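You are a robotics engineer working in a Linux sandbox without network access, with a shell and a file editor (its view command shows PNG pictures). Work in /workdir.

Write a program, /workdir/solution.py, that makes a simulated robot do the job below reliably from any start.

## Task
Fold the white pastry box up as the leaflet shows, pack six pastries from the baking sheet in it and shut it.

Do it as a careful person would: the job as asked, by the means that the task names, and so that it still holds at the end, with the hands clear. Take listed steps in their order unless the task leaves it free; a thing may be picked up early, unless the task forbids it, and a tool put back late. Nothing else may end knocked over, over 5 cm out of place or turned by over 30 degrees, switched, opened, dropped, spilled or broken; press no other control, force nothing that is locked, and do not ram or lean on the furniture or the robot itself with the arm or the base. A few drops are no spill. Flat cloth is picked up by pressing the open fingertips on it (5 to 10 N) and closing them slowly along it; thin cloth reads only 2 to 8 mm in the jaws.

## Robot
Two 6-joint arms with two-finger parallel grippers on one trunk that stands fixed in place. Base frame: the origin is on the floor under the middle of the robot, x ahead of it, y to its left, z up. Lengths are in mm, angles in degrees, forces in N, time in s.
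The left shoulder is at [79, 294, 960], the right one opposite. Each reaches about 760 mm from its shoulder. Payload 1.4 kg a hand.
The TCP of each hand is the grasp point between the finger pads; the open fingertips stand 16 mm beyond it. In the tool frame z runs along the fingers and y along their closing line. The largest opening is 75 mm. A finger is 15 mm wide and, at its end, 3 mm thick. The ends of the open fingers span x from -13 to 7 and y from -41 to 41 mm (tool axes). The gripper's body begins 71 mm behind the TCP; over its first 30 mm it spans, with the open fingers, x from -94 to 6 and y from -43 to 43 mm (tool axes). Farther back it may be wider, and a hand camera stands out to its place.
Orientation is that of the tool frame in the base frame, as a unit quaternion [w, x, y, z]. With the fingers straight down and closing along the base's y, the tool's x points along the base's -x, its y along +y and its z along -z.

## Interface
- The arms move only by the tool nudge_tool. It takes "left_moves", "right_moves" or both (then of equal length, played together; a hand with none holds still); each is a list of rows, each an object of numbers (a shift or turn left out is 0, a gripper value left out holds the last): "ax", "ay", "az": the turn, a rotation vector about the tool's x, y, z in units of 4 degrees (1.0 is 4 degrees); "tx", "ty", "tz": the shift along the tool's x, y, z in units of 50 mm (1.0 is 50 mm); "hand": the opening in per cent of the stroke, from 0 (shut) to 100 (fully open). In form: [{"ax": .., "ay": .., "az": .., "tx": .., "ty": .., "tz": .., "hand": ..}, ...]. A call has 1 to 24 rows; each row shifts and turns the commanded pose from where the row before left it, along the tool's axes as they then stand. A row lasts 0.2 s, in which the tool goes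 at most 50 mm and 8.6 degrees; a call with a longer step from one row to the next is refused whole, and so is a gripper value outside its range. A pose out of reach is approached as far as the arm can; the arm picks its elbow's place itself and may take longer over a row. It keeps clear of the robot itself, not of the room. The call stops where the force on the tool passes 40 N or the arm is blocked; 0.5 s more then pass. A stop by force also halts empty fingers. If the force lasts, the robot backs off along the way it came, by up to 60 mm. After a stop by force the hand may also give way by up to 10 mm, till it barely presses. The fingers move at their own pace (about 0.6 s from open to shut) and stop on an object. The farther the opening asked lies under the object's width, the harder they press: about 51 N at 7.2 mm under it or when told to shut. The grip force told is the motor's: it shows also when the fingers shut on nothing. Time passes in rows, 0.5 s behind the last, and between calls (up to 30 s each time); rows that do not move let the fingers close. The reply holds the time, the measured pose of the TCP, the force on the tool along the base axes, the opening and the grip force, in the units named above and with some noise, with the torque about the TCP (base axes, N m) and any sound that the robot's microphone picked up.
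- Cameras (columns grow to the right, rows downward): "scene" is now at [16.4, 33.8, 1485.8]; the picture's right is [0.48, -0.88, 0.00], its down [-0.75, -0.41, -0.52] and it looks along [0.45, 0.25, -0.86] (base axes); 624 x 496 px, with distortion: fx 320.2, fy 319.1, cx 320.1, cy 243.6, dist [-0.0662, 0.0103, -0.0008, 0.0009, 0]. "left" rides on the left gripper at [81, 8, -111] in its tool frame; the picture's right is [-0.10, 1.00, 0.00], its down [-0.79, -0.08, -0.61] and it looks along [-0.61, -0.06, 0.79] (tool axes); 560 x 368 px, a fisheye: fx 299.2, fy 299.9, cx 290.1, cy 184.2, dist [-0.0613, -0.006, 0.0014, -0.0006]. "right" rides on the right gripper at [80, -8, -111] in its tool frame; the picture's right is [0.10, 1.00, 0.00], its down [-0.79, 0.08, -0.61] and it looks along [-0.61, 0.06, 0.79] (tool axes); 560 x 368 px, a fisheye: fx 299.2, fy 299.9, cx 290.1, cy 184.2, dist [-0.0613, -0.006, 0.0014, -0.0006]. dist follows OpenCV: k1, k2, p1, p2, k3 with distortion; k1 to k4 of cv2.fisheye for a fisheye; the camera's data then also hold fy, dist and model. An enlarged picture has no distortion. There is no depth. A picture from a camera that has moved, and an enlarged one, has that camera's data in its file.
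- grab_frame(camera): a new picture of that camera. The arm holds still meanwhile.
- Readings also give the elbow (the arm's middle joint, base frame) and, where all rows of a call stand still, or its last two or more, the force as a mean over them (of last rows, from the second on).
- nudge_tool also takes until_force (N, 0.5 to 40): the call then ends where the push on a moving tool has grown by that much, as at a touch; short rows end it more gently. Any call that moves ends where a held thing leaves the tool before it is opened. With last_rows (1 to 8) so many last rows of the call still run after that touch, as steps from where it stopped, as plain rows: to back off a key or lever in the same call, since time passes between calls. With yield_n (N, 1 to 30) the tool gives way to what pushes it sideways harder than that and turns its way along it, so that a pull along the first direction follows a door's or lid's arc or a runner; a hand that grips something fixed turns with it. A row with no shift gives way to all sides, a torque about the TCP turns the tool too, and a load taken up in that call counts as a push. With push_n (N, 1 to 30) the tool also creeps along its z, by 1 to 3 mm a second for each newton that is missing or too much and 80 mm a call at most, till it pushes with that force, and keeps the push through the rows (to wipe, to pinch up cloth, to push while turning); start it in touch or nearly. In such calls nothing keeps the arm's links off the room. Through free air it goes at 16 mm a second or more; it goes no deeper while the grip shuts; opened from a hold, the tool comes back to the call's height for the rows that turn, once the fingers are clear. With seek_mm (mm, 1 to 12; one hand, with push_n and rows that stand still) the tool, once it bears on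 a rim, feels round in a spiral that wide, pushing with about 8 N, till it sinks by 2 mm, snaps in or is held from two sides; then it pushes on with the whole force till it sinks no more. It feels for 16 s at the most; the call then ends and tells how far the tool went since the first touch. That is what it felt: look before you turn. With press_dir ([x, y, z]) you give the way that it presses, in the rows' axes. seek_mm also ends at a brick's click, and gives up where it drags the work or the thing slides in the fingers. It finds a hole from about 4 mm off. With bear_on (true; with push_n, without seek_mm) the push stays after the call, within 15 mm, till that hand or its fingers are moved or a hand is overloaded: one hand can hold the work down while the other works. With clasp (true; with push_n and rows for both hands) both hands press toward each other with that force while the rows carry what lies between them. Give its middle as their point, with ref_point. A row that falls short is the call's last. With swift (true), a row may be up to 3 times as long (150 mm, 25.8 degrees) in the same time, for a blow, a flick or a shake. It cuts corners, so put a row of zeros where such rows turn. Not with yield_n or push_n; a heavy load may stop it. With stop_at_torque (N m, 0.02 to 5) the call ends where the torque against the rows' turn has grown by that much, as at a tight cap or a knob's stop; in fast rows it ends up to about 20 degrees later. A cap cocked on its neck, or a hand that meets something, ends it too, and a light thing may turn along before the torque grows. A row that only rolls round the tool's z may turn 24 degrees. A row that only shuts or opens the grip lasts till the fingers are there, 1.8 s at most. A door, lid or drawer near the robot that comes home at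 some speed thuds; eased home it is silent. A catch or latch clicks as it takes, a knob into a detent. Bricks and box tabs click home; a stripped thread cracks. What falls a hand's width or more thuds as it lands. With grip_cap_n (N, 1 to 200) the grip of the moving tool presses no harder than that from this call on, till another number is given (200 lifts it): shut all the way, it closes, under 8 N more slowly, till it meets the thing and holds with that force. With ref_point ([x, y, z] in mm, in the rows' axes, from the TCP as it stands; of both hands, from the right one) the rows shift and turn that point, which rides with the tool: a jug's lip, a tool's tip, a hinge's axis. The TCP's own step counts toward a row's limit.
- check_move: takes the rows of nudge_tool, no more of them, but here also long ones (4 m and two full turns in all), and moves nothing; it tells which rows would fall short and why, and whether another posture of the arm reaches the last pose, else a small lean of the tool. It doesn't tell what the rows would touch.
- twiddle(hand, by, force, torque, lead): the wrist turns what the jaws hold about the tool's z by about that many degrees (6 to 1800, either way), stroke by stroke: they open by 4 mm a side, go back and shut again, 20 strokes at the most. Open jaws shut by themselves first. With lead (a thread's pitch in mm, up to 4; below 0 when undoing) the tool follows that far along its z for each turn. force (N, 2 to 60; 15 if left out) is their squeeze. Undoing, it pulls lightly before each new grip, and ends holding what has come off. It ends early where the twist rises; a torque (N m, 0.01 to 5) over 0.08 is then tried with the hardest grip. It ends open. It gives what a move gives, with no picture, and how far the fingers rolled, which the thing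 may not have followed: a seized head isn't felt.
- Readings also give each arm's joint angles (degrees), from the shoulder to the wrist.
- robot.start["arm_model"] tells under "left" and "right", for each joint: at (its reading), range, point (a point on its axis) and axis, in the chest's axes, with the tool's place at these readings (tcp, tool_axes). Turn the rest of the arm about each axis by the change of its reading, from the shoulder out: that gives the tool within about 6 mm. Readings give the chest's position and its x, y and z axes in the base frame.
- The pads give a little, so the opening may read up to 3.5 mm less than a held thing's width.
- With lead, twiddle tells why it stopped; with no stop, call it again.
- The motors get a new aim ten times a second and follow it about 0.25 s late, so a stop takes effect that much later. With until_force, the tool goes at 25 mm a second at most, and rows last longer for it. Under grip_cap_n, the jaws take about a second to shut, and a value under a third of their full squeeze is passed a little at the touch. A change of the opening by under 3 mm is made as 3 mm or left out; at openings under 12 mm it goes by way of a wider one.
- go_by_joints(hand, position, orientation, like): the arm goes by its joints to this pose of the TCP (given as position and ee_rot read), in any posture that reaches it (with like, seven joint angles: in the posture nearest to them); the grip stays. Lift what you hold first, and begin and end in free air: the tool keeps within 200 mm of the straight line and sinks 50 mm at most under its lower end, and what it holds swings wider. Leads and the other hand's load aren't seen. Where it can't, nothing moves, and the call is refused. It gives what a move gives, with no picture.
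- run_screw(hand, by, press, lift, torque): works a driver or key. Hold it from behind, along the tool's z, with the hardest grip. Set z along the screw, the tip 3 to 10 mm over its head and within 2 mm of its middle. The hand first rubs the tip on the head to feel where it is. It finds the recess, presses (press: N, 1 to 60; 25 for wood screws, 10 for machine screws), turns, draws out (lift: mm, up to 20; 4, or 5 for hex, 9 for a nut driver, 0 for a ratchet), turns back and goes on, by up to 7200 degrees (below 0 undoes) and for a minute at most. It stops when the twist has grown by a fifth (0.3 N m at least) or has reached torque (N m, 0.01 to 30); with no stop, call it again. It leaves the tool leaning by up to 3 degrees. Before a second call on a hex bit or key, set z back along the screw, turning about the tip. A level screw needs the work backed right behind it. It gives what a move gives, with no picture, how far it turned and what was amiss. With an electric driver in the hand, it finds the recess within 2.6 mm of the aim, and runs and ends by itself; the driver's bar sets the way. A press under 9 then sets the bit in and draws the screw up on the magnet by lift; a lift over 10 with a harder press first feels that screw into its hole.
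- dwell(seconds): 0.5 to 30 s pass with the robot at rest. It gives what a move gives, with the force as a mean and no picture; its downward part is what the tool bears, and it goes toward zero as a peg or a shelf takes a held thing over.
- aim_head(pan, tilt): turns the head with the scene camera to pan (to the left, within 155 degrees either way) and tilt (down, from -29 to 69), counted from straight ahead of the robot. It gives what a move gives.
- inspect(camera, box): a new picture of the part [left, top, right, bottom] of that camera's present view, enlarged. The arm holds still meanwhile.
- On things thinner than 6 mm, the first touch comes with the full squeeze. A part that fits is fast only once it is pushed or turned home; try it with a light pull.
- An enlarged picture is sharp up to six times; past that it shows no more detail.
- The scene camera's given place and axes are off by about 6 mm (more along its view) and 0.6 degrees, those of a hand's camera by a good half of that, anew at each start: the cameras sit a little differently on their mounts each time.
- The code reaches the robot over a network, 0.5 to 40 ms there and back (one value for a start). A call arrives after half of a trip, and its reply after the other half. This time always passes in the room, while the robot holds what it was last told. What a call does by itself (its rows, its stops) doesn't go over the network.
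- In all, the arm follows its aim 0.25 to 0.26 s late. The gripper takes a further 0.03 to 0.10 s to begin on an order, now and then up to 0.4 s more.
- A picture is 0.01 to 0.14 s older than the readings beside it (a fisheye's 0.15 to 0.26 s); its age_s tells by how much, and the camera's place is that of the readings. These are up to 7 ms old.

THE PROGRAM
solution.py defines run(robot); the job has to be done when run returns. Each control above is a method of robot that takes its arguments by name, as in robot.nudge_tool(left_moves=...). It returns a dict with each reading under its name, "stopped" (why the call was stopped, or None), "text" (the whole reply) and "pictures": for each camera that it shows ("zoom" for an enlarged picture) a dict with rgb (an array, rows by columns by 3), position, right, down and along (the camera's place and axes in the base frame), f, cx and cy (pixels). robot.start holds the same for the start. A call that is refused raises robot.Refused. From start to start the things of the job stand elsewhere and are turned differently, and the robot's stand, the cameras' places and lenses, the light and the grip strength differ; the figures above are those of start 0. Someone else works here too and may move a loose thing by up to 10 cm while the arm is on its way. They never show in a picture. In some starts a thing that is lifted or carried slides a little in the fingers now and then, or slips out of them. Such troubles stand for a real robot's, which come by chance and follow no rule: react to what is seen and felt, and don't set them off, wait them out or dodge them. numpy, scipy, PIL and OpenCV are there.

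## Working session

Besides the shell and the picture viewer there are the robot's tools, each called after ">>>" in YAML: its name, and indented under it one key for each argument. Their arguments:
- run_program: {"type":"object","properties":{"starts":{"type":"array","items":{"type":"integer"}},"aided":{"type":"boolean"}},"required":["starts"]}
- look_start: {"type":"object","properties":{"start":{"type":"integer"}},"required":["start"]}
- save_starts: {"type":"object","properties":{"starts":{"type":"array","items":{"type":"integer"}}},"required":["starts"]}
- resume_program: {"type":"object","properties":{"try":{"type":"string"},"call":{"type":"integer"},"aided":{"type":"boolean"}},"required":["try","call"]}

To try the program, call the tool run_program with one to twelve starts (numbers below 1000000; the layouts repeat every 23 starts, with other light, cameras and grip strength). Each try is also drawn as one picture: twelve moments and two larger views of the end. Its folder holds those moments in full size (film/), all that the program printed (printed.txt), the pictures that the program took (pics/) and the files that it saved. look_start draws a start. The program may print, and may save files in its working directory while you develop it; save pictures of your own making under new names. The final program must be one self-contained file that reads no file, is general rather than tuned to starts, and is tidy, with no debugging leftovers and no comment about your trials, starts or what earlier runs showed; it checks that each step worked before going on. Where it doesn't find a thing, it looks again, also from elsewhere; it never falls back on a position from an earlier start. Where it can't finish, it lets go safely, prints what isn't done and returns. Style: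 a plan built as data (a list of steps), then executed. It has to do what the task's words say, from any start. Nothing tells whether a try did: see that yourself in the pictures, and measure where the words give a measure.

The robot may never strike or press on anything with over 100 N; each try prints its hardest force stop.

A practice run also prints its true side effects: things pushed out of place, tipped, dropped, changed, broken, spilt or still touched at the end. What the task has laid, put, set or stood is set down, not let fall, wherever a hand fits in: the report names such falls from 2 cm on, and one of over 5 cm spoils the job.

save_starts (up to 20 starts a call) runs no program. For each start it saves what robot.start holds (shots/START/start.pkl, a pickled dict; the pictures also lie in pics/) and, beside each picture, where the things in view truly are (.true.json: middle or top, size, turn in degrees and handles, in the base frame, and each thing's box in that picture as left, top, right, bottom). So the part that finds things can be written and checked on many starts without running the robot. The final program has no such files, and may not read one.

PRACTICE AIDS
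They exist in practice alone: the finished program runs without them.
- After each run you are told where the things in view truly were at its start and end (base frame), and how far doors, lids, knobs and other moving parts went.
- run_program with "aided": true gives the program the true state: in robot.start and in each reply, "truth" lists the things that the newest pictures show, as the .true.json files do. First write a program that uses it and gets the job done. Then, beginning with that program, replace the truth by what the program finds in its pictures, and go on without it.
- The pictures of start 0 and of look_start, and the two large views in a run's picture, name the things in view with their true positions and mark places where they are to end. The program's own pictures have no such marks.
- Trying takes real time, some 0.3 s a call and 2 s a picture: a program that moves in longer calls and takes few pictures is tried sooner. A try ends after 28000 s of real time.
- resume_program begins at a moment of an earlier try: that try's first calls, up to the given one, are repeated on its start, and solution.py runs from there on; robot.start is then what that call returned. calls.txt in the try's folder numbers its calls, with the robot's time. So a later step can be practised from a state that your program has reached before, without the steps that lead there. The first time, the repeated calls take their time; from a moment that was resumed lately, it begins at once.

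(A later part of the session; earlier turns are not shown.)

>>> resume_program:
  try: "020_start20"
  call: 42
  aided: true

```text
start 20: the program ran to its end; ended at 162 s after 80 calls; force stops 0; side effects: none; picture: runs/026_start20/film.png
truly, at the start (base frame, mm): white pastry box middle [400.0, 192.0, 741.0], turned -70.0 degrees; pastry middle [473.0, -276.0, 753.0], turned -50.0 degrees; white pastry box inside top [402.0, 192.0, 743.0], turned -70.0 degrees; pastry middle [435.0, -173.0, 753.0], turned -81.0 degrees; pastry middle [539.0, -135.0, 753.0], turned -74.0 degrees; pastry middle [468.0, -102.0, 753.0], turned 19.0 degrees; pastry middle [402.0, -243.0, 753.0], turned 92.0 degrees; pastry middle [506.0, -205.0, 753.0], turned 41.0 degrees; white pastry box inner wall middle [261.0, 142.0, 741.0], turned to -0.0 degrees (shut 90.0, open 0.0); white pastry box wall top middle [284.0, 150.0, 741.0], turned to -0.0 degrees (shut 90.0, open 0.0); white pastry box front wall middle [307.0, 159.0, 741.0], turned to -0.0 degrees (shut 90.0, open 0.0); white pastry box right front ear middle [347.0, 42.0, 741.0], turned to 0.0 degrees (shut 90.0, open 0.0); white pastry box right side middle [441.0, 76.0, 741.0], turned to 0.0 degrees (shut 90.0, open 0.0); white pastry box left front ear middle [264.0, 274.0, 741.0], turned to -0.0 degrees (shut 90.0, open 0.0); white pastry box left side middle [359.0, 308.0, 741.0], turned to 0.0 degrees (shut 90.0, open 0.0); white pastry box back wall middle [493.0, 225.0, 741.0], turned to -0.0 degrees (shut 90.0, open 0.0)
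truly, at the end (base frame, mm): white pastry box middle [401.0, 195.0, 742.0], turned -70.0 degrees; pastry middle [473.0, -276.0, 753.0], turned -50.0 degrees; white pastry box inside top [402.0, 196.0, 743.0], turned -70.0 degrees; pastry middle [435.0, -173.0, 753.0], turned -81.0 degrees; pastry middle [539.0, -135.0, 753.0], turned -74.0 degrees; pastry middle [468.0, -102.0, 753.0], turned 19.0 degrees; pastry middle [402.0, -243.0, 753.0], turned 92.0 degrees; pastry middle [506.0, -205.0, 753.0], turned 41.0 degrees; white pastry box left side middle [359.0, 311.0, 742.0], turned to 0.2 degrees (shut 90.0, open 0.0); white pastry box left front ear middle [265.0, 277.0, 742.0], turned to 0.0 degrees (shut 90.0, open 0.0); white pastry box left back ear middle [451.0, 344.0, 742.0], turned to 0.1 degrees (shut 90.0, open 0.0); white pastry box left lid wing middle [545.0, 367.0, 742.0], turned to 0.0 degrees (shut 90.0, open 0.0); white pastry box front wall middle [308.0, 162.0, 742.0], turned to 0.1 degrees (shut 90.0, open 0.0); white pastry box back wall middle [493.0, 228.0, 742.0], turned to 0.0 degrees (shut 90.0, open 0.0); white pastry box wall top middle [285.0, 154.0, 742.0], turned to -0.0 degrees (shut 90.0, open 0.0); baking sheet middle [471.0, -189.0, 744.0], turned 65.0 degrees
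truly, parts that move: white pastry box inner wall turns from 90 (shut) to 0 (open) degrees: -0 at the start, -0 to -0 on the way, -0 at the end; white pastry box wall top turns from 90 (shut) to 0 (open) degrees: -0 at the start, -0 to -0 on the way, -0 at the end; white pastry box front wall turns from 90 (shut) to 0 (open) degrees: -0 at the start, -0 to 0.1 on the way, 0.1 at the end; white pastry box right front ear turns from 90 (shut) to 0 (open) degrees: 0 at the start, 0 to 0 on the way, 0 at the end; white pastry box right side turns from 90 (shut) to 0 (open) degrees: 0 at the start, 0 to 0.4 on the way, 0.1 at the end; white pastry box left front ear turns from 90 (shut) to 0 (open) degrees: -0 at the start, -0 to -0 on the way, 0 at the end; white pastry box left side turns from 90 (shut) to 0 (open) degrees: 0 at the start, 0 to 0.4 on the way, 0.2 at the end; white pastry box back wall turns from 90 (shut) to 0 (open) degrees: -0 at the start, -0 to 0.1 on the way, 0 at the end
```

```bash
cd /workdir/runs; cat 026*/log.txt | cut -c1-300
```

```text
TEST 1 84 17 13
press gap 66.9 grip 0.0 base f [84.7 -2.2  4.6] edge f [151.6  -2.5   1.9] F [ -1.2   0.3 -17. ] {}
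grip gap 55.9 grip 7.8 base f [88.9 -1.7  4.8] edge f [144.8  -1.9   2.3] F [ -1.2   0.2 -17.1] {}
lift gap 41.0 grip 0.1 base f [93.3 -0.   6.3] edge f [128.3  -0.1  27.7] F [  0.2  -0.4 -18.4] {} ([400.0, 193.0, 741.0], -70.0, 0)
open gap 67.8 grip 0.1 base f [96.7 -2.4  5.8] edge f [153.6  -2.3  42.6] F [-0.6  0.2 -0.6] {} ([401.0, 192.0, 742.0], -70.0, 0)
back gap 67.8 grip 0.1 base f [83.  -0.9 10.1] edge f [150.7  -0.8   6.5] F [-0.  -0.1  0.1] {} ([401.0, 192.0, 742.0], -70.0, 0)
press gap 67.3 grip 0.1 base f [84.6  0.1  4.5] edge f [151.8   0.1   1.8] F [ -1.1   0.1 -16.9] {}
grip gap 58.3 grip 9.5 base f [86.5  1.5  4.8] edge f [144.7   1.5   2.1] F [ -1.    0.1 -17.2] {}
lift gap 44.6 grip 0.1 base f [92.8  1.5  6.1] edge f [130.7   1.3  29.6] F [  0.2  -0.4 -18.7] {} ([401.0, 192.0, 741.0], -70.0, 0)
open gap 67.1 grip 0.1 base f [98.9 -1.5  7.9] edge f [155.2  -1.7  44.3] F [-0.   0.5 -1.3] {} ([402.0, 191.0, 742.0], -70.0, 0)
back gap 67.1 grip 0.0 base f [83.4 -1.4 10.3] edge f [150.4  -1.2   6.4] F [ 0.1  0.2 -0.2] {} ([402.0, 191.0, 742.0], -70.0, 0)
press gap 66.7 grip 0.1 base f [84.4 -1.3  4.3] edge f [151.1  -1.3   1.6] F [ -1.2   0.1 -16.8] {}
grip gap 60.0 grip 7.5 base f [86.3 -0.   4.9] edge f [146.3   0.1   2.2] F [ -1.2   0.1 -17.1] {}
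lift gap 45.8 grip 0.0 base f [91.5  1.3  6.1] edge f [130.7   1.2  29.8] F [  0.7  -0.4 -18.9] {} ([402.0, 191.0, 741.0], -70.0, 0)
open gap 67.3 grip 0.1 base f [98.8  2.4 10.1] edge f [155.4   1.9  46.6] F [ 0.8  0.2 -2.2] {} ([402.0, 190.0, 742.0], -70.0, 0)
back gap 67.3 grip 0.0 base f [81.9 -1.3  9.1] edge f [149.1  -1.4   5.2] F [ 0.2 -0.1  0.4] {} ([402.0, 190.0, 742.0], -70.0, 0)
press gap 66.9 grip 0.0 base f [83.6 -0.8  4.6] edge f [150.4  -0.9   1.9] F [ -1.2   0.1 -16.9] {}
grip gap 58.9 grip 7.9 base f [87.3  0.4  4.8] edge f [146.1   0.4   2.4] F [ -1.3   0.1 -17. ] {}
lift gap 44.6 grip 0.1 base f [93.   2.8  6.4] edge f [131.    2.4  29.6] F [  0.3  -0.6 -18.3] {} ([402.0, 193.0, 741.0], -70.0, 0)
open gap 67.3 grip 0.0 base f [97.4 -0.8  7.1] edge f [154.2  -1.4  43.1] F [ 0.3  0.2 -0.9] {} ([403.0, 193.0, 742.0], -70.0, 0)
back gap 67.3 grip 0.0 base f [82.7 -2.1  9.4] edge f [149.8  -2.1   5.3] F [0.2 0.  0.2] {} ([403.0, 193.0, 742.0], -70.0, 0)
TEST -1 80 17 16
press gap 71.1 grip 0.1 base f [-83.6  -2.3   3.6] edge f [-154.6   -2.1    1. ] F [ -0.4  -0.6 -17.2] {}
grip gap 63.1 grip 11.0 base f [-84.4  -2.4   3.7] edge f [-147.5   -2.     1.3] F [ -0.2  -0.4 -17.8] {}
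lift gap 45.6 grip 0.0 base f [-89.9  -2.1   5.6] edge f [-128.8   -2.    29.2] F [ -1.5   0.2 -17.9] {} ([403.0, 193.0, 741.0], -70.0, 0)
open gap 71.6 grip 0.1 base f [-99.3  -4.7   5.1] edge f [-159.3   -3.9   44.2] F [0.8 0.1 0.2] {} ([402.0, 195.0, 741.0], -70.0, 0)
back gap 71.6 grip 0.1 base f [-80.8   0.6   8.3] edge f [-152.3    1.1    4.9] F [ 0.1 -0.1  0.9] {} ([402.0, 195.0, 742.0], -70.0, 0)
press gap 71.4 grip 0.0 base f [-82.8  -1.9   3.8] edge f [-154.1   -1.6    1.1] F [ -0.4  -0.6 -17.1] {}
grip gap 65.5 grip 10.8 base f [-83.4  -2.1   3.9] edge f [-148.8   -1.7    1.2] F [ -0.2  -0.5 -17.7] {}
lift gap 47.9 grip 0.1 base f [-89.5  -1.5   5.2] edge f [-130.6   -1.4   29.9] F [ -1.5   0.1 -17.7] {} ([402.0, 194.0, 741.0], -70.0, 0)
open gap 71.4 grip 0.0 base f [-99.   -4.    5.1] edge f [-158.8   -2.9   44.1] F [ 0.8  0.4 -0.3] {} ([401.0, 196.0, 742.0], -70.0, 0)
back gap 71.6 grip 0.0 base f [-80.   -1.3   9. ] edge f [-151.5   -0.6    5.3] F [-0.1 -0.1  0.9] {} ([401.0, 196.0, 742.0], -70.0, 0)
press gap 71.2 grip 0.2 base f [-81.4  -0.6   3.8] edge f [-152.6   -0.3    1.2] F [ -0.5  -0.6 -16.7] {}
grip gap 66.7 grip 11.8 base f [-82.5  -0.9   3.8] edge f [-149.2   -0.4    1.5] F [ -0.1  -0.5 -17.5] {}
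lift gap 51.1 grip 0.1 base f [-89.8  -0.3   5.2] edge f [-133.6   -0.4   31.6] F [ -1.4  -0.1 -17.6] {} ([402.0, 194.0, 741.0], -70.0, 0)
open gap 71.8 grip 0.0 base f [-97.5  -1.8   5.5] edge f [-157.9   -1.4   44.3] F [ 0.5 -0.2 -0.3] {} ([401.0, 195.0, 742.0], -70.0, 0)
back gap 71.8 grip 0.1 base f [-80.4  -0.3   8. ] edge f [-152.1    0.2    4.5] F [-0.1 -0.1  1.2] {} ([401.0, 195.0, 742.0], -70.0, 0)
press gap 71.6 grip 0.1 base f [-81.4  -1.2   3.6] edge f [-152.9   -0.8    0.9] F [ -0.6  -0.6 -16.7] {}
grip gap 67.6 grip 9.4 base f [-81.1  -1.7   3.7] edge f [-148.7   -1.1    1. ] F [ -0.3  -0.5 -17.1] {}
lift gap 49.0 grip 0.2 base f [-88.2  -0.5   5.3] edge f [-130.2   -0.8   30.4] F [ -1.7   0.1 -17.9] {} ([402.0, 194.0, 741.0], -70.0, 0)
open gap 72.6 grip 0.0 base f [-97.1  -3.8   5.1] edge f [-158.3   -3.    44.2] F [ 0.4 -0.2  0. ] {} ([401.0, 195.0, 742.0], -70.0, 0)
back gap 72.6 grip 0.1 base f [-79.5  -2.    8.9] edge f [-152.    -1.5    4.8] F [-0.4 -0.2  1.1] {} ([401.0, 195.0, 742.0], -70.0, 0)
({}, ([401.0, 195.0, 742.0], -70.0, 0))
```

```bash
cd /workdir; ls; ls src dev runs | head -100; wc -l src/*.py dev/*.py
```

```text
dev
pics
runs
shots
solution.py
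src
start0
survey.py
dev:
calfit.pkl
devlib.py
e1.py
e2.py
e3.py
fake.py
lib0.py
mk
mont.py
v1.py
v2.py
v3.py
v4.py
v5.py
v6.py
v7.py
v8.py
vis0.py
x1.py
xc.py

runs:
002_start1
004_start0
005_start14
006_start14
007_start14
008_start14
009_start14
010_start14
011_start14
012_start14
013_start14
014_start14
014_start20
014_start9
015_start12
015_start9
016_start9
017_start9
018_start9
019_start20
020_start20
021_start20
022_start20
023_start20
024_start20
025_start20
026_start20

src:
a_base.py
b_arm.py
c_box.py
d_see.py
   48 src/a_base.py
  278 src/b_arm.py
  129 src/c_box.py
  169 src/d_see.py
   40 dev/devlib.py
   17 dev/e1.py
   35 dev/e2.py
   28 dev/e3.py
   45 dev/fake.py
   91 dev/lib0.py
   16 dev/mont.py
   17 dev/v1.py
   14 dev/v2.py
   14 dev/v3.py
   16 dev/v4.py
   34 dev/v5.py
   21 dev/v6.py
   21 dev/v7.py
   21 dev/v8.py
   83 dev/vis0.py
   44 dev/x1.py
   38 dev/xc.py
 1219 total
```

```bash
cd /workdir; cat src/a_base.py src/b_arm.py
```

```text
"""Fold the white pastry box up, pack six pastries in it and shut it.

Lengths are in mm, angles in degrees, forces in N. The box frame has u toward the box's right side,
v toward its lid and w up from the table, with the origin under the middle of its base.
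"""
from dataclasses import dataclass, field, replace

import cv2
import numpy as np
from scipy.optimize import least_squares
from scipy.spatial.transform import Rotation

X, Y, Z = np.eye(3)


class Failed(Exception):
    """A step cannot be done or did not work."""


def vec(*values):
    return np.array(values, float)


def unit(a):
    return a / np.linalg.norm(a, axis=-1, keepdims=True)


def turn(rotvec):
    return cv2.Rodrigues(np.radians(np.asarray(rotvec, float)))[0]


def turn_of(matrix):
    return np.degrees(Rotation.from_matrix(matrix).as_rotvec())


def wrap(angle):
    return (angle + 180) % 360 - 180


def cross(a, b):
    a, b = np.asarray(a), np.asarray(b)
    return a[..., [1, 2, 0]] * b[..., [2, 0, 1]] - a[..., [2, 0, 1]] * b[..., [1, 2, 0]]


def downward(heading=0.0, pitch=0.0, lean=0.0):
    """Tool axes: fingers down, closing across the heading, pointing ahead by pitch and to the left by lean."""
    return turn(Z * heading) @ turn(X * lean) @ turn(-Y * pitch) @ np.diag([-1.0, 1.0, -1.0])


# ---------------------------------------------------------------- arms

JOINTS = [0, 1, 3, 4, 5, 6]
STIFFNESS = np.radians([80, 80, 80, 10, 10, 10])     # N m per degree
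DEAD_BAND = vec(0.2, 0.45, 0.5, 0.42, 0.3, 0.32)     # what friction keeps a joint short of its aim
FLEX = 0.08 / STIFFNESS                              # give that the motors' readings do not show
TORQUE_NOISE = vec(0.7, 1, 1, 0.1, 0.1, 0.1)
STROKE = 75.0
TIP = vec(0, 0, 16)


@dataclass
class Aim:
    """The tool's point `at` lies on `point`, and there it pushes on the world with `force`."""
    point: np.ndarray
    axes: np.ndarray
    gap: float = None
    at: np.ndarray = field(default_factory=TIP.copy)
    force: np.ndarray = field(default_factory=lambda: np.zeros(3))

    def about(self, at):
        """The same pose, told by another point of the tool."""
        return replace(self, point=self.point + self.axes @ (at - self.at), at=at)

    def shifted(self, shift, **changes):
        return replace(self, point=self.point + shift, **changes)

    def tcp(self):
        return self.point - self.axes @ self.at

    def toward(self, other, share):
        def mix(a, b):
            return a + (b - a) * share
        axes = turn(turn_of(other.axes @ self.axes.T) * share) @ self.axes
        return Aim(mix(self.point, other.point), axes, mix(self.gap, other.gap), mix(self.at, other.at),
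                   mix(self.force, other.force))


class Arm:
    """Kinematics of one arm, its measured errors, and what it was last told."""

    def __init__(self, start, name):
        model = start["arm_model"][name]
        chest, origin = np.array(start["chest axes"]).T, np.array(start["chest position"])
        self.name = name
        self.side = 1 if name == "left" else -1
        self.home = np.array(model["at"], float)[JOINTS]
        self.range = np.array(model["range"], float)[JOINTS]
        self.points = np.array(model["point"])[JOINTS] @ chest.T + origin
        self.spins = unit(np.array(model["axis"])[JOINTS] @ chest.T)
        self.home_tcp = chest @ np.array(model["tcp"]) + origin
        self.home_axes = Rotation.from_matrix(chest @ np.array(model["tool_axes"]).T).as_matrix()
        self.offset = np.zeros(6)
        self.mount = np.zeros(6)
        self.read(start)
        self.adopt()
        camera, (tcp, axes) = start["pictures"][name], self.chain(self.q)[:2]
        frame = Rotation.from_matrix(np.column_stack([camera["right"], camera["down"], camera["along"]])).as_matrix()
        self.camera = axes.T @ (camera["position"] - tcp), axes.T @ frame

    def chain(self, q):
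        """TCP, tool axes, and each joint's place and axis."""
        axes, shift, points, spins = np.eye(3), np.zeros(3), [], []
        for point, spin, angle in zip(self.points, self.spins, q - self.home):
            points.append(axes @ point + shift)
            spins.append(axes @ spin)
            step = turn(spin * angle)
            shift = shift + axes @ (point - step @ point)
            axes = axes @ step
        return axes @ self.home_tcp + shift, axes @ self.home_axes, np.array(points), np.array(spins)

    def solve(self, tcp, axes, q, margin=0.0):
        """Joint angles near q that give the pose with that margin to the joints' ends, or None."""
        low, high = self.range[:, 0] + margin, self.range[:, 1] - margin
        for _ in range(40):
            place, frame, points, spins = self.chain(q)
            error = np.r_[tcp - place, 200 * np.radians(turn_of(axes @ frame.T))]
            if np.linalg.norm(error) < 0.03:
                return q
            jacobian = np.vstack([cross(spins, place - points).T, 200 * spins.T])
            step = np.degrees(np.linalg.solve(jacobian.T @ jacobian + 30 * np.eye(6), jacobian.T @ error))
            after = np.clip(q + step * min(1.0, 20 / np.abs(step).max()), low, high)
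            if np.abs(after - q).max() < 1e-4:
                break
            q = after
        return None

    def levers(self, q, at):
        """Joint torques (N m) for each newton at the tool's point `at`."""
        tcp, axes, points, spins = self.chain(q)
        return cross(spins, tcp + axes @ at - points) / 1000

    def sag(self, q):
        tcp, axes, points, spins = self.chain(q)
        masses = [(1, 1.47, (points[1] + points[2]) / 2), (2, 0.98, (points[2] + points[3]) / 2),
                  (3, 0.47, points[4]), (4, 0.4, points[5]), (5, 0.7, tcp + axes @ vec(-26, 0, -93))]
        torque = np.zeros(6)
        for last, mass, centre in masses:
            torque[:last + 1] -= 9.81e-3 * mass * cross(spins, centre - points)[:last + 1, 2]
        return FLEX * torque

    def note(self, tcp, axes, near):
        exact = self.solve(tcp, axes, near, -5)
        self.q = near if exact is None else exact

    def read(self, reply):
        w, x, y, z = reply[self.name + "_ee_rot"]
        self.note(np.array(reply[self.name + "_position"], float), Rotation.from_quat([x, y, z, w]).as_matrix(),
                  np.array(reply[self.name + "_joint angles"], float)[JOINTS])
        self.gap = float(reply[self.name + "_finger_gap"])

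    def adopt(self):
        """Take the pose as read for the commanded one."""
        self.told = self.q.copy()
        self.wanted = self.q.copy()
        self.slack = np.zeros(6)
        self.aim = Aim(*self.pose(), self.gap)

    def load(self):
        """Joint torques with which the arm presses on something."""
        return STIFFNESS * (self.told - self.slack - self.q)

    def true_angles(self):
        return self.q + self.offset + self.sag(self.q) - FLEX * self.load()

    def pose(self, at=TIP):
        """Where the tool's point `at` truly is, and the tool's axes."""
        tcp, axes = self.chain(self.true_angles())[:2]
        return tcp + axes @ at, axes

    def push(self, at=None):
        """The force that the tool puts on the world, reckoned from how far the joints trail."""
        levers = self.levers(self.q, self.aim.at if at is None else at)
        return np.linalg.lstsq(levers / TORQUE_NOISE[:, None], self.load() / TORQUE_NOISE, rcond=None)[0]

    def middle(self, point):
        """A posture in the middle of the joints' ranges that faces the point."""
        def bearing(place):
            return np.degrees(np.arctan2(*(place - self.points[0])[1::-1]))
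        wrist = self.chain(np.r_[self.home[:4], 90, 0])[0]
        return vec(self.home[0] + self.spins[0, 2] * wrap(bearing(point) - bearing(wrist)), 35, 95, 40, 90, 0)

    def angles_for(self, aim, near=None, margin=4.0):
        """The readings at which the tool is truly at the aim, and the torques for its force; None out of reach."""
        q = self.solve(aim.tcp(), aim.axes, self.middle(aim.point) if near is None else near + self.offset, -4)
        if q is None:
            return None
        torque = self.levers(q, aim.at) @ aim.force
        q = q - self.offset - self.sag(q) + FLEX * torque
        for angles in (q, q + torque / STIFFNESS):
            if np.any(angles < self.range[:, 0] + margin) or np.any(angles > self.range[:, 1] - margin):
                return None
        return q, torque

    def row_to(self, told, gap):
        (tcp, axes), (new_tcp, new_axes) = self.chain(self.told)[:2], self.chain(told)[:2]
        values = np.r_[axes.T @ (new_tcp - tcp) / 50, turn_of(axes.T @ new_axes) / 4]
        self.told = told
        row = dict(zip(("tx", "ty", "tz", "ax", "ay", "az"), map(float, values)))
        row["hand"] = float(np.clip(100 * gap / STROKE, 0, 100))
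        return row

    def steps_to(self, aim, pace):
        """Number of rows from the last aim to this one."""
        shift = np.linalg.norm(aim.tcp() - self.aim.tcp()) + 2.5 * np.linalg.norm(aim.force - self.aim.force)
        angle = np.linalg.norm(turn_of(aim.axes @ self.aim.axes.T)) + 0.9 * np.linalg.norm(aim.force - self.aim.force)
        return int(np.ceil(max(shift / pace, angle / min(7.0, 0.5 * pace), 1)))

    def rows_to(self, aim, count):
        """Rows to the aim, with what friction and the wanted force take added to the command."""
        start = self.aim
        if abs(start.at[1] - aim.at[1]) > abs(start.gap - aim.gap) / 2 + 1 or np.any(start.at[::2] != aim.at[::2]):
            start = start.about(aim.at)
        rows = []
        for share in np.arange(1, count + 1) / count:
            between = start.toward(aim, share)
            found = self.angles_for(between, self.wanted, 0.8)
            if found is None:
                raise Failed(f"the {self.name} hand cannot reach {between.point.round()}")
            rows.append(self.row_for(*found, between.gap))
        self.aim = aim
        return rows

    def row_for(self, q, torque, gap):
        self.slack = np.clip(self.slack + 4 * (q - self.wanted), -DEAD_BAND, DEAD_BAND)
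        self.wanted = q
        return self.row_to(q + torque / STIFFNESS + self.slack, gap)

    def swing_to(self, aim):
        """Aims on the way that the joints take to this one, kept as high as the lower end."""
        found = self.angles_for(aim)
        if found is None:
            raise Failed(f"the {self.name} hand cannot reach {aim.point.round()}")
        start, end = self.wanted + self.offset + self.sag(self.wanted), found[0] + self.offset + self.sag(found[0])
        count = int(np.ceil(np.abs(end - start).max() / 12))
        aims = []
        for share in np.arange(1, count) / max(count, 1):
            tcp, axes = self.chain(start + (end - start) * share)[:2]
            between = Aim(tcp + axes @ TIP, axes)
            low = min(self.aim.about(TIP).point[2], aim.about(TIP).point[2]) - between.point[2]
            aims.append(between.shifted(Z * low) if low > 0 and self.angles_for(between.shifted(Z * low)) else between)
        return [replace(between, gap=aim.gap) for between in aims] + [aim]

    def trim_row(self):
        """A row that takes out what the joints have stayed short of a pose in free air."""
        miss = self.wanted - self.q
        moving = np.abs(miss) > 0.25 * DEAD_BAND
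        same_way = np.sign(miss) == np.sign(self.told - self.q)
        lead = np.where(same_way, np.maximum(np.abs(self.told - self.q), 0.7 * DEAD_BAND), DEAD_BAND)
        self.slack = np.where(moving, np.sign(miss) * np.minimum(lead, 3 * DEAD_BAND), self.told - self.wanted)
        return self.row_to(self.wanted + self.slack, self.aim.gap)

    def miss(self):
        return self.pose(self.aim.at)[0] - self.aim.point


class Body:
    """Both arms and the cameras."""

    def __init__(self, robot):
        self.robot = robot
        self.left, self.right = Arm(robot.start, "left"), Arm(robot.start, "right")
        self.arms = (self.left, self.right)
        self.reply = robot.start

    def other(self, arm):
        return self.right if arm is self.left else self.left

    def take(self, reply):
        self.reply = reply
        for arm in self.arms:
            arm.read(reply)

    def play(self, rows, **options):
        for first in range(0, max(map(len, rows.values())), 24):
            moves = {arm.name + "_moves": part[first:first + 24] for arm, part in rows.items()}
            self.take(self.robot.nudge_tool(**moves, **options))
            if "short by" in self.reply["text"]: log("SHORT", [l for l in self.reply["text"].split("\n") if "short by" in l])
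            if self.reply["stopped"]:
                for arm in rows:
                    arm.adopt()
                raise Failed(f"a move was stopped: {self.reply['stopped']}")

    def move(self, paths, pace=35.0, rest=0, **options):
        """Lead each arm through its list of aims; the lists' items are reached together."""
        saved = {arm: dict(vars(arm)) for arm in paths}
        rows = {arm: [] for arm in paths}
        try:
            for index in range(max(map(len, paths.values()))):
                aims = {arm: path[min(index, len(path) - 1)] for arm, path in paths.items()}
                aims = {arm: aim if aim.gap is not None else replace(aim, gap=arm.aim.gap) for arm, aim in aims.items()}
                count = max(arm.steps_to(aim, pace) for arm, aim in aims.items())
                for arm, aim in aims.items():
                    rows[arm] += arm.rows_to(aim, count)
        except Failed:
            for arm, state in saved.items():
                vars(arm).update(state)
            raise
        self.play({arm: part + [{"hand": part[-1]["hand"]}] * rest for arm, part in rows.items()}, **options)

    def go(self, arm, *aims, **options):
        self.move({arm: list(aims)}, **options)

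    def travel(self, goals, rest=0):
        """Swing each arm through free air to its aim."""
        for arm in goals:
            if np.abs(arm.told - arm.q).max() > 2:
                log("ASTRAY", arm.name, arm.told - arm.q)
                arm.adopt()
        self.move({arm: arm.swing_to(aim) for arm, aim in goals.items()}, pace=45, rest=rest)

    def settle(self, arm, within=0.8, tries=3):
        for _ in range(tries):
            if np.linalg.norm(arm.miss()) < within:
                break
            self.play({arm: [arm.trim_row()]})
```

```bash
cd /workdir; cat src/c_box.py src/d_see.py
```

```text
# ---------------------------------------------------------------- the blank

TABLE = 740.0
CARD = 2.8


@dataclass
class Panel:
    parent: str
    hinge: np.ndarray       # a point of the crease in the flat blank
    outward: np.ndarray     # from the crease into this panel
    outline: np.ndarray


def blank_panels():
    def mirrored(points):
        return [(-u, v) for u, v in points[::-1]]

    def add(name, parent, hinge, outward, outline):
        panels[name] = Panel(parent, vec(*hinge, CARD / 2), vec(*outward, 0), np.array(outline, float))

    def middle(name, parent, hinge, way, half):
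        add(name, parent, (0, hinge), (0, way), half + mirrored(half))

    def pair(name, parent, hinge, outward, outline):
        add("right " + name, parent.format("right"), hinge, outward, outline)
        add("left " + name, parent.format("left"), (-hinge[0], hinge[1]), (-outward[0], outward[1]), mirrored(outline))

    panels = {}
    middle("base", None, 0, 0, [(101.5, -76.7), (101.5, 76.7)])
    pair("side", "base", (101.5, 0), (1, 0), [(101.5, -73.3), (144.6, -73.3), (144.6, 73.3), (101.5, 73.3)])
    pair("front ear", "{} side", (124, -73.3), (0, -1),
         [(105.3, -73.3), (105.3, -128.5), (133.5, -128.5), (143, -109), (143, -73.3)])
    pair("back ear", "{} side", (124, 73.3), (0, 1), [(105.3, 73.3), (143, 73.3), (143, 104), (133, 123.6), (105.3, 123.6)])
    middle("front wall", "base", -76.7, -1, [(103, -119.7), (103, -76.7)])
    middle("wall top", "front wall", -119.7, -1, [(99.2, -126.6), (99.2, -119.7)])
    middle("inner wall", "wall top", -126.6, -1,
           [(38, -166.8), (40, -169.7), (71, -169.7), (73, -166.8), (96.3, -166.8), (99, -126.6)])
    middle("back wall", "base", 76.7, 1, [(101.7, 76.7), (101.7, 119.9)])
    middle("lid", "back wall", 119.9, 1, [(97.4, 119.9), (97.4, 263)])
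    pair("lid wing", "lid", (97.3, 191), (1, 0),
         [(97.3, 126.3), (104, 129), (112, 135.5), (120, 144), (126.5, 153.5), (132.5, 164.5), (132.5, 243), (97.3, 256)])
    middle("lid flap", "lid", 263, 1, [(93, 263), (81, 298)])
    return panels


PANELS = blank_panels()
SLOTS = [np.array([(u - 18.5, -72.3), (u - 18.5, -67.4), (u + 18.5, -67.4), (u + 18.5, -72.3)]) for u in (-56.4, 56.4)]


def edge_samples(outline, step):
    """Points along a polygon's sides, with their normals to the right of the way round."""
    points, normals = [], []
    for a, b in zip(outline, np.roll(outline, -1, axis=0)):
        length = np.linalg.norm(b - a)
        count = max(1, int(length / step)) if length >= 6 else 0
        for share in (np.arange(count) + 0.5) / max(count, 1):
            points.append(a + (b - a) * (1.5 + share * (length - 3)) / length)
            normals.append(vec(b[1] - a[1], a[0] - b[0]) / length)
    return np.reshape(points, (-1, 2)), np.reshape(normals, (-1, 2))


def within(outline, points):
    """Which of the points lie inside the polygon."""
    inside = np.zeros(points.shape[:-1], bool)
    x, y = points[..., 0], points[..., 1]
    for (ax, ay), (bx, by) in zip(outline, np.roll(outline, -1, axis=0)):
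        if ay != by:
            inside ^= ((ay > y) != (by > y)) & (x < ax + (y - ay) * (bx - ax) / (by - ay))
    return inside


def cut_edges(name, step=5.0):
    """Samples of a panel's cut edges (not its creases), with outward normals, in the flat blank."""
    points, normals = edge_samples(PANELS[name].outline, step)
    free = ~np.any([within(panel.outline, points + normals) for panel in PANELS.values()], axis=0)
    parts = [(points[free], normals[free])] + [edge_samples(slot, step) for slot in SLOTS if name == "base"]
    return tuple(np.vstack(column) for column in zip(*parts))


CUTS = {name: cut_edges(name) for name in PANELS}


@dataclass
class Box:
    """Where the box lies and how far each crease is folded."""
    x: float
    y: float
    yaw: float
    folds: dict = field(default_factory=dict)

    @property
    def axes(self):
        return turn(Z * self.yaw)

    def at(self, u, v=None, w=0.0):
        """A point of the box frame in the base frame."""
        local = u if v is None else vec(u, v, w)
        return local @ self.axes.T + vec(self.x, self.y, TABLE)

    def local(self, points):
        return (points - vec(self.x, self.y, TABLE)) @ self.axes

    def folded(self, changes):
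        return replace(self, folds={**self.folds, **changes})

    def placement(self, name):
        """The turn and shift that take a panel from the flat blank to its place in the base frame."""
        panel = PANELS[name]
        if panel.parent is None:
            return self.axes, vec(self.x, self.y, TABLE)
        axes, shift = self.placement(panel.parent)
        fold = turn(cross(panel.outward, Z) * self.folds.get(name, 0.0))
        return axes @ fold, shift + axes @ (panel.hinge - fold @ panel.hinge)

    def on(self, name, points):
        """Points of a panel, given in the flat blank, in the base frame."""
        axes, shift = self.placement(name)
        return np.asarray(points, float) @ axes.T + shift


def lifted(points, height):
    return np.column_stack([points, np.full(len(points), height)])


FLAT_POINTS = lifted(np.vstack([points for points, _ in CUTS.values()]), CARD)
FLAT_NORMALS = lifted(np.vstack([normals for _, normals in CUTS.values()]), 0.0)


# ---------------------------------------------------------------- cameras

@dataclass
class View:
    """A picture with its camera's place and axes (columns: right, down, along)."""
    lens: dict
    place: np.ndarray
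    axes: np.ndarray
    hidden: np.ndarray = None       # pixels where the robot itself may show

    @classmethod
    def of(cls, picture):
        axes = np.column_stack([picture["right"], picture["down"], picture["along"]])
        return cls(picture, np.array(picture["position"], float), Rotation.from_matrix(axes).as_matrix())

    @property
    def rgb(self):
        return self.lens["rgb"]

    def moved(self, change):
        return replace(self, place=self.place + change[:3], axes=turn(change[3:]) @ self.axes)

    def pixels(self, points):
        lens, local = self.lens, (np.asarray(points, float) - self.place) @ self.axes
        depth = np.maximum(local[..., 2], 1.0)
        x, y = local[..., 0] / depth, local[..., 1] / depth
        if lens.get("model") == "fisheye":
            radius = np.maximum(np.hypot(local[..., 0], local[..., 1]), 1e-9)
            angle = np.minimum(np.arctan2(radius, local[..., 2]), 1.6)
            scale = angle * (1 + sum(k * angle ** (2 * i + 2) for i, k in enumerate(lens["dist"]))) / radius
            x, y = local[..., 0] * scale, local[..., 1] * scale
        elif lens.get("model") == "radial":
            k1, k2, p1, p2, k3 = lens["dist"]
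            square = x * x + y * y
            gain = 1 + k1 * square + k2 * square ** 2 + k3 * square ** 3
            x, y = (x * gain + 2 * p1 * x * y + p2 * (square + 2 * x * x),
                    y * gain + 2 * p2 * x * y + p1 * (square + 2 * y * y))
        return np.stack([lens["f"] * x + lens["cx"], lens.get("fy", lens["f"]) * y + lens["cy"]], -1)


def sample(image, pixels, outside=None):
    columns, rows = np.ascontiguousarray(np.moveaxis(pixels, -1, 0), np.float32)
    if outside is None:
        return cv2.remap(image, columns, rows, cv2.INTER_LINEAR, borderMode=cv2.BORDER_REPLICATE)
    return cv2.remap(image, columns, rows, cv2.INTER_NEAREST, borderValue=outside)


def hand_parts(gap):
    """Corners of convex pieces that enclose the gripper, in the tool frame."""
    finger = [(6, 0, 16), (-5, 0, 16), (6, 2.5, 16), (-5, 2.5, 16), (6, 0, -12), (6, 6, -12), (-28, 6, -12), (-28, 0, -12)]
    root = finger[4:] + [(6, 25, -55), (6, 0, -65), (-65, 25, -52), (-90, 25, -65), (-90, 0, -65), (6, 25, -65)]
    parts = [(np.array(part, float) + vec(0, gap / 2, 0)) * vec(1, side, 1) for side in (1, -1) for part in (finger, root)]
    return parts + [np.array([(x, y, z) for x in (-94, 8) for y in (-45, 45) for z in (-64, -100)], float)]


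def filled(corners):
    first, second = np.triu_indices(len(corners), 1)
    return np.vstack([corners] + [corners[first] * t + corners[second] * (1 - t) for t in (0.25, 0.5, 0.75)])


def paint(view, parts, grow):
    mask = np.zeros(view.rgb.shape[:2], np.uint8)
    for corners in parts:
        pixels = np.clip(view.pixels(filled(corners)), -4000, 4000)
        cv2.fillConvexPoly(mask, cv2.convexHull(pixels.round().astype(np.int32)), 1)
    return cv2.dilate(mask, np.ones((2 * grow + 1, 2 * grow + 1), np.uint8))


def picture_normals(view, points, normals, tangents):
    """Pixels of edge points, and the edges' normals there."""
    pixels = view.pixels(points)
    along = view.pixels(points + tangents) - pixels
    across = unit(np.stack([-along[:, 1], along[:, 0]], -1) + 1e-9)
    return pixels, across * np.sign(((view.pixels(points + normals) - pixels) * across).sum(1))[:, None]


def find_steps(image, hidden, pixels, across, reach):
    """How far along its normal each point's step from bright to dark lies, and whether there is one."""
    offsets = np.arange(-reach - 1, reach + 1.01, 0.5)
    line = pixels[:, None] + offsets[None, :, None] * across[:, None]
    beside = np.stack([-across[:, 1], across[:, 0]], -1)[:, None]
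    profile = sum(sample(image, line + k * beside) for k in (-1.5, 0, 1.5)) / 3
    blocked = sample(hidden, line, 1)[:, 2:-2] > 0
    drop = profile[:, :-4] - profile[:, 4:]
    clear = (drop / (profile[:, :-4] + profile[:, 4:] + 20) > 0.06) & ~blocked
    offsets, index = offsets[2:-2], np.arange(len(pixels))
    best = np.clip(np.argmax(drop * clear * np.exp(-0.5 * (offsets / reach) ** 2), 1), 1, len(offsets) - 2)
    before, peak, after = drop[index, best - 1], drop[index, best], drop[index, best + 1]
    fraction = np.clip((before - after) / (2 * np.minimum(before - 2 * peak + after, -1e-6)), -1, 1)
    return offsets[best] + 0.5 * fraction, clear[index, best] & ~blocked[:, len(offsets) // 2]


def fit_outline(view, place, spread, reaches):
    """Fit the flat blank's outline. place(values) gives the view and the box that the values stand for.

    Returns the values, their information matrix, and the numbers of matched and of found edge points.
    """
    image = cv2.GaussianBlur(view.rgb[..., 2].astype(np.float32), (0, 0), 0.6)
    values, prior = np.zeros(len(spread)), np.asarray(spread, float) ** -2

    def project(trial):
        seen, box = place(trial)
        return seen.pixels(box.at(FLAT_POINTS))

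    for reach in reaches:
        seen, box = place(values)
        normals = FLAT_NORMALS @ box.axes.T
        pixels, across = picture_normals(seen, box.at(FLAT_POINTS), normals, cross(Z, normals))
        offsets, found = find_steps(image, view.hidden, pixels, across, reach)
        slopes = np.stack([((project(values + 0.01 * e) - pixels) * across).sum(1) / 0.01 for e in np.eye(len(values))], 1)
        slopes, offsets, change = slopes[found], offsets[found], np.zeros(len(values))
        for scale in reach / vec(2, 4, 6, 8):
            weights = (1 + ((offsets - slopes @ change) / max(scale, 0.4)) ** 2) ** -1.5 / max(scale, 0.7) ** 2 / 3
            information = slopes.T @ (slopes * weights[:, None]) + np.diag(prior)
            change = np.linalg.solve(information, slopes.T @ (weights * offsets) - values * prior)
        values = values + change
    return values, information, int((np.abs(offsets - slopes @ change) < 1).sum()), int(found.sum())


def fit_view(view, box, spread, reaches=(28, 20, 14, 9, 5, 3, 2, 2)):
    """Where the camera must be for the flat blank to show as it does."""
    change, *rest = fit_outline(view, lambda values: (view.moved(values), box), spread, reaches)
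    return (view.moved(change), *rest)


@dataclass
class HandShot:
    """A hand camera's picture with what is needed to place it once the arm's errors are known."""
    arm: Arm
    angles: np.ndarray
    read: View

    def view(self, offset, mount):
        tcp, axes = self.arm.chain(self.angles + offset)[:2]
        place, frame = self.arm.camera
        return replace(self.read, place=tcp + axes @ (place + mount[:3]), axes=axes @ turn(mount[3:]) @ frame)


def hand_shot(body, arm):
    view = View.of(body.robot.grab_frame(camera=arm.name)["pictures"][arm.name])
    axes = view.axes @ arm.camera[1].T
    tcp = view.place - axes @ arm.camera[0]
    view.hidden = paint(view, [part @ axes.T + tcp for part in hand_parts(arm.gap)], 9)
    arm.note(tcp, axes, arm.q)
    return HandShot(arm, arm.true_angles() - arm.offset, view)


def fit_arms(arms, sightings, box, known):
    """Joint offsets and camera mounts from views of the blank that were fitted with the blank at `box`."""
    spread = np.r_[np.tile([1, 0.8, 0.8, 2, 1.5, 2, 3, 3, 3, 0.3, 0.3, 0.3], 2), 15, 15, 2]

    def split(values):
        errors = {arm: (values[12 * i:12 * i + 6], values[12 * i + 6:12 * i + 12]) for i, arm in enumerate(arms)}
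        return errors, Box(*(vec(box.x, box.y, box.yaw) + values[24:]))

    def misfit(values):
        errors, true_box = split(values)
        parts = [values / spread]
        for shot, fitted, root in sightings:
            view = shot.view(*errors[shot.arm])
            shift = box.at(true_box.local(view.place)) - fitted.place
            parts.append(root @ np.r_[shift, turn_of(box.axes @ true_box.axes.T @ view.axes @ fitted.axes.T)])
        return np.concatenate(parts)

    result = least_squares(misfit, known, x_scale=spread, loss="soft_l1", f_scale=2.0, max_nfev=12)
    errors, true_box = split(result.x)
    return result.x, errors, true_box, np.sqrt(np.mean(np.r_[0, result.fun[len(spread):]] ** 2))
```

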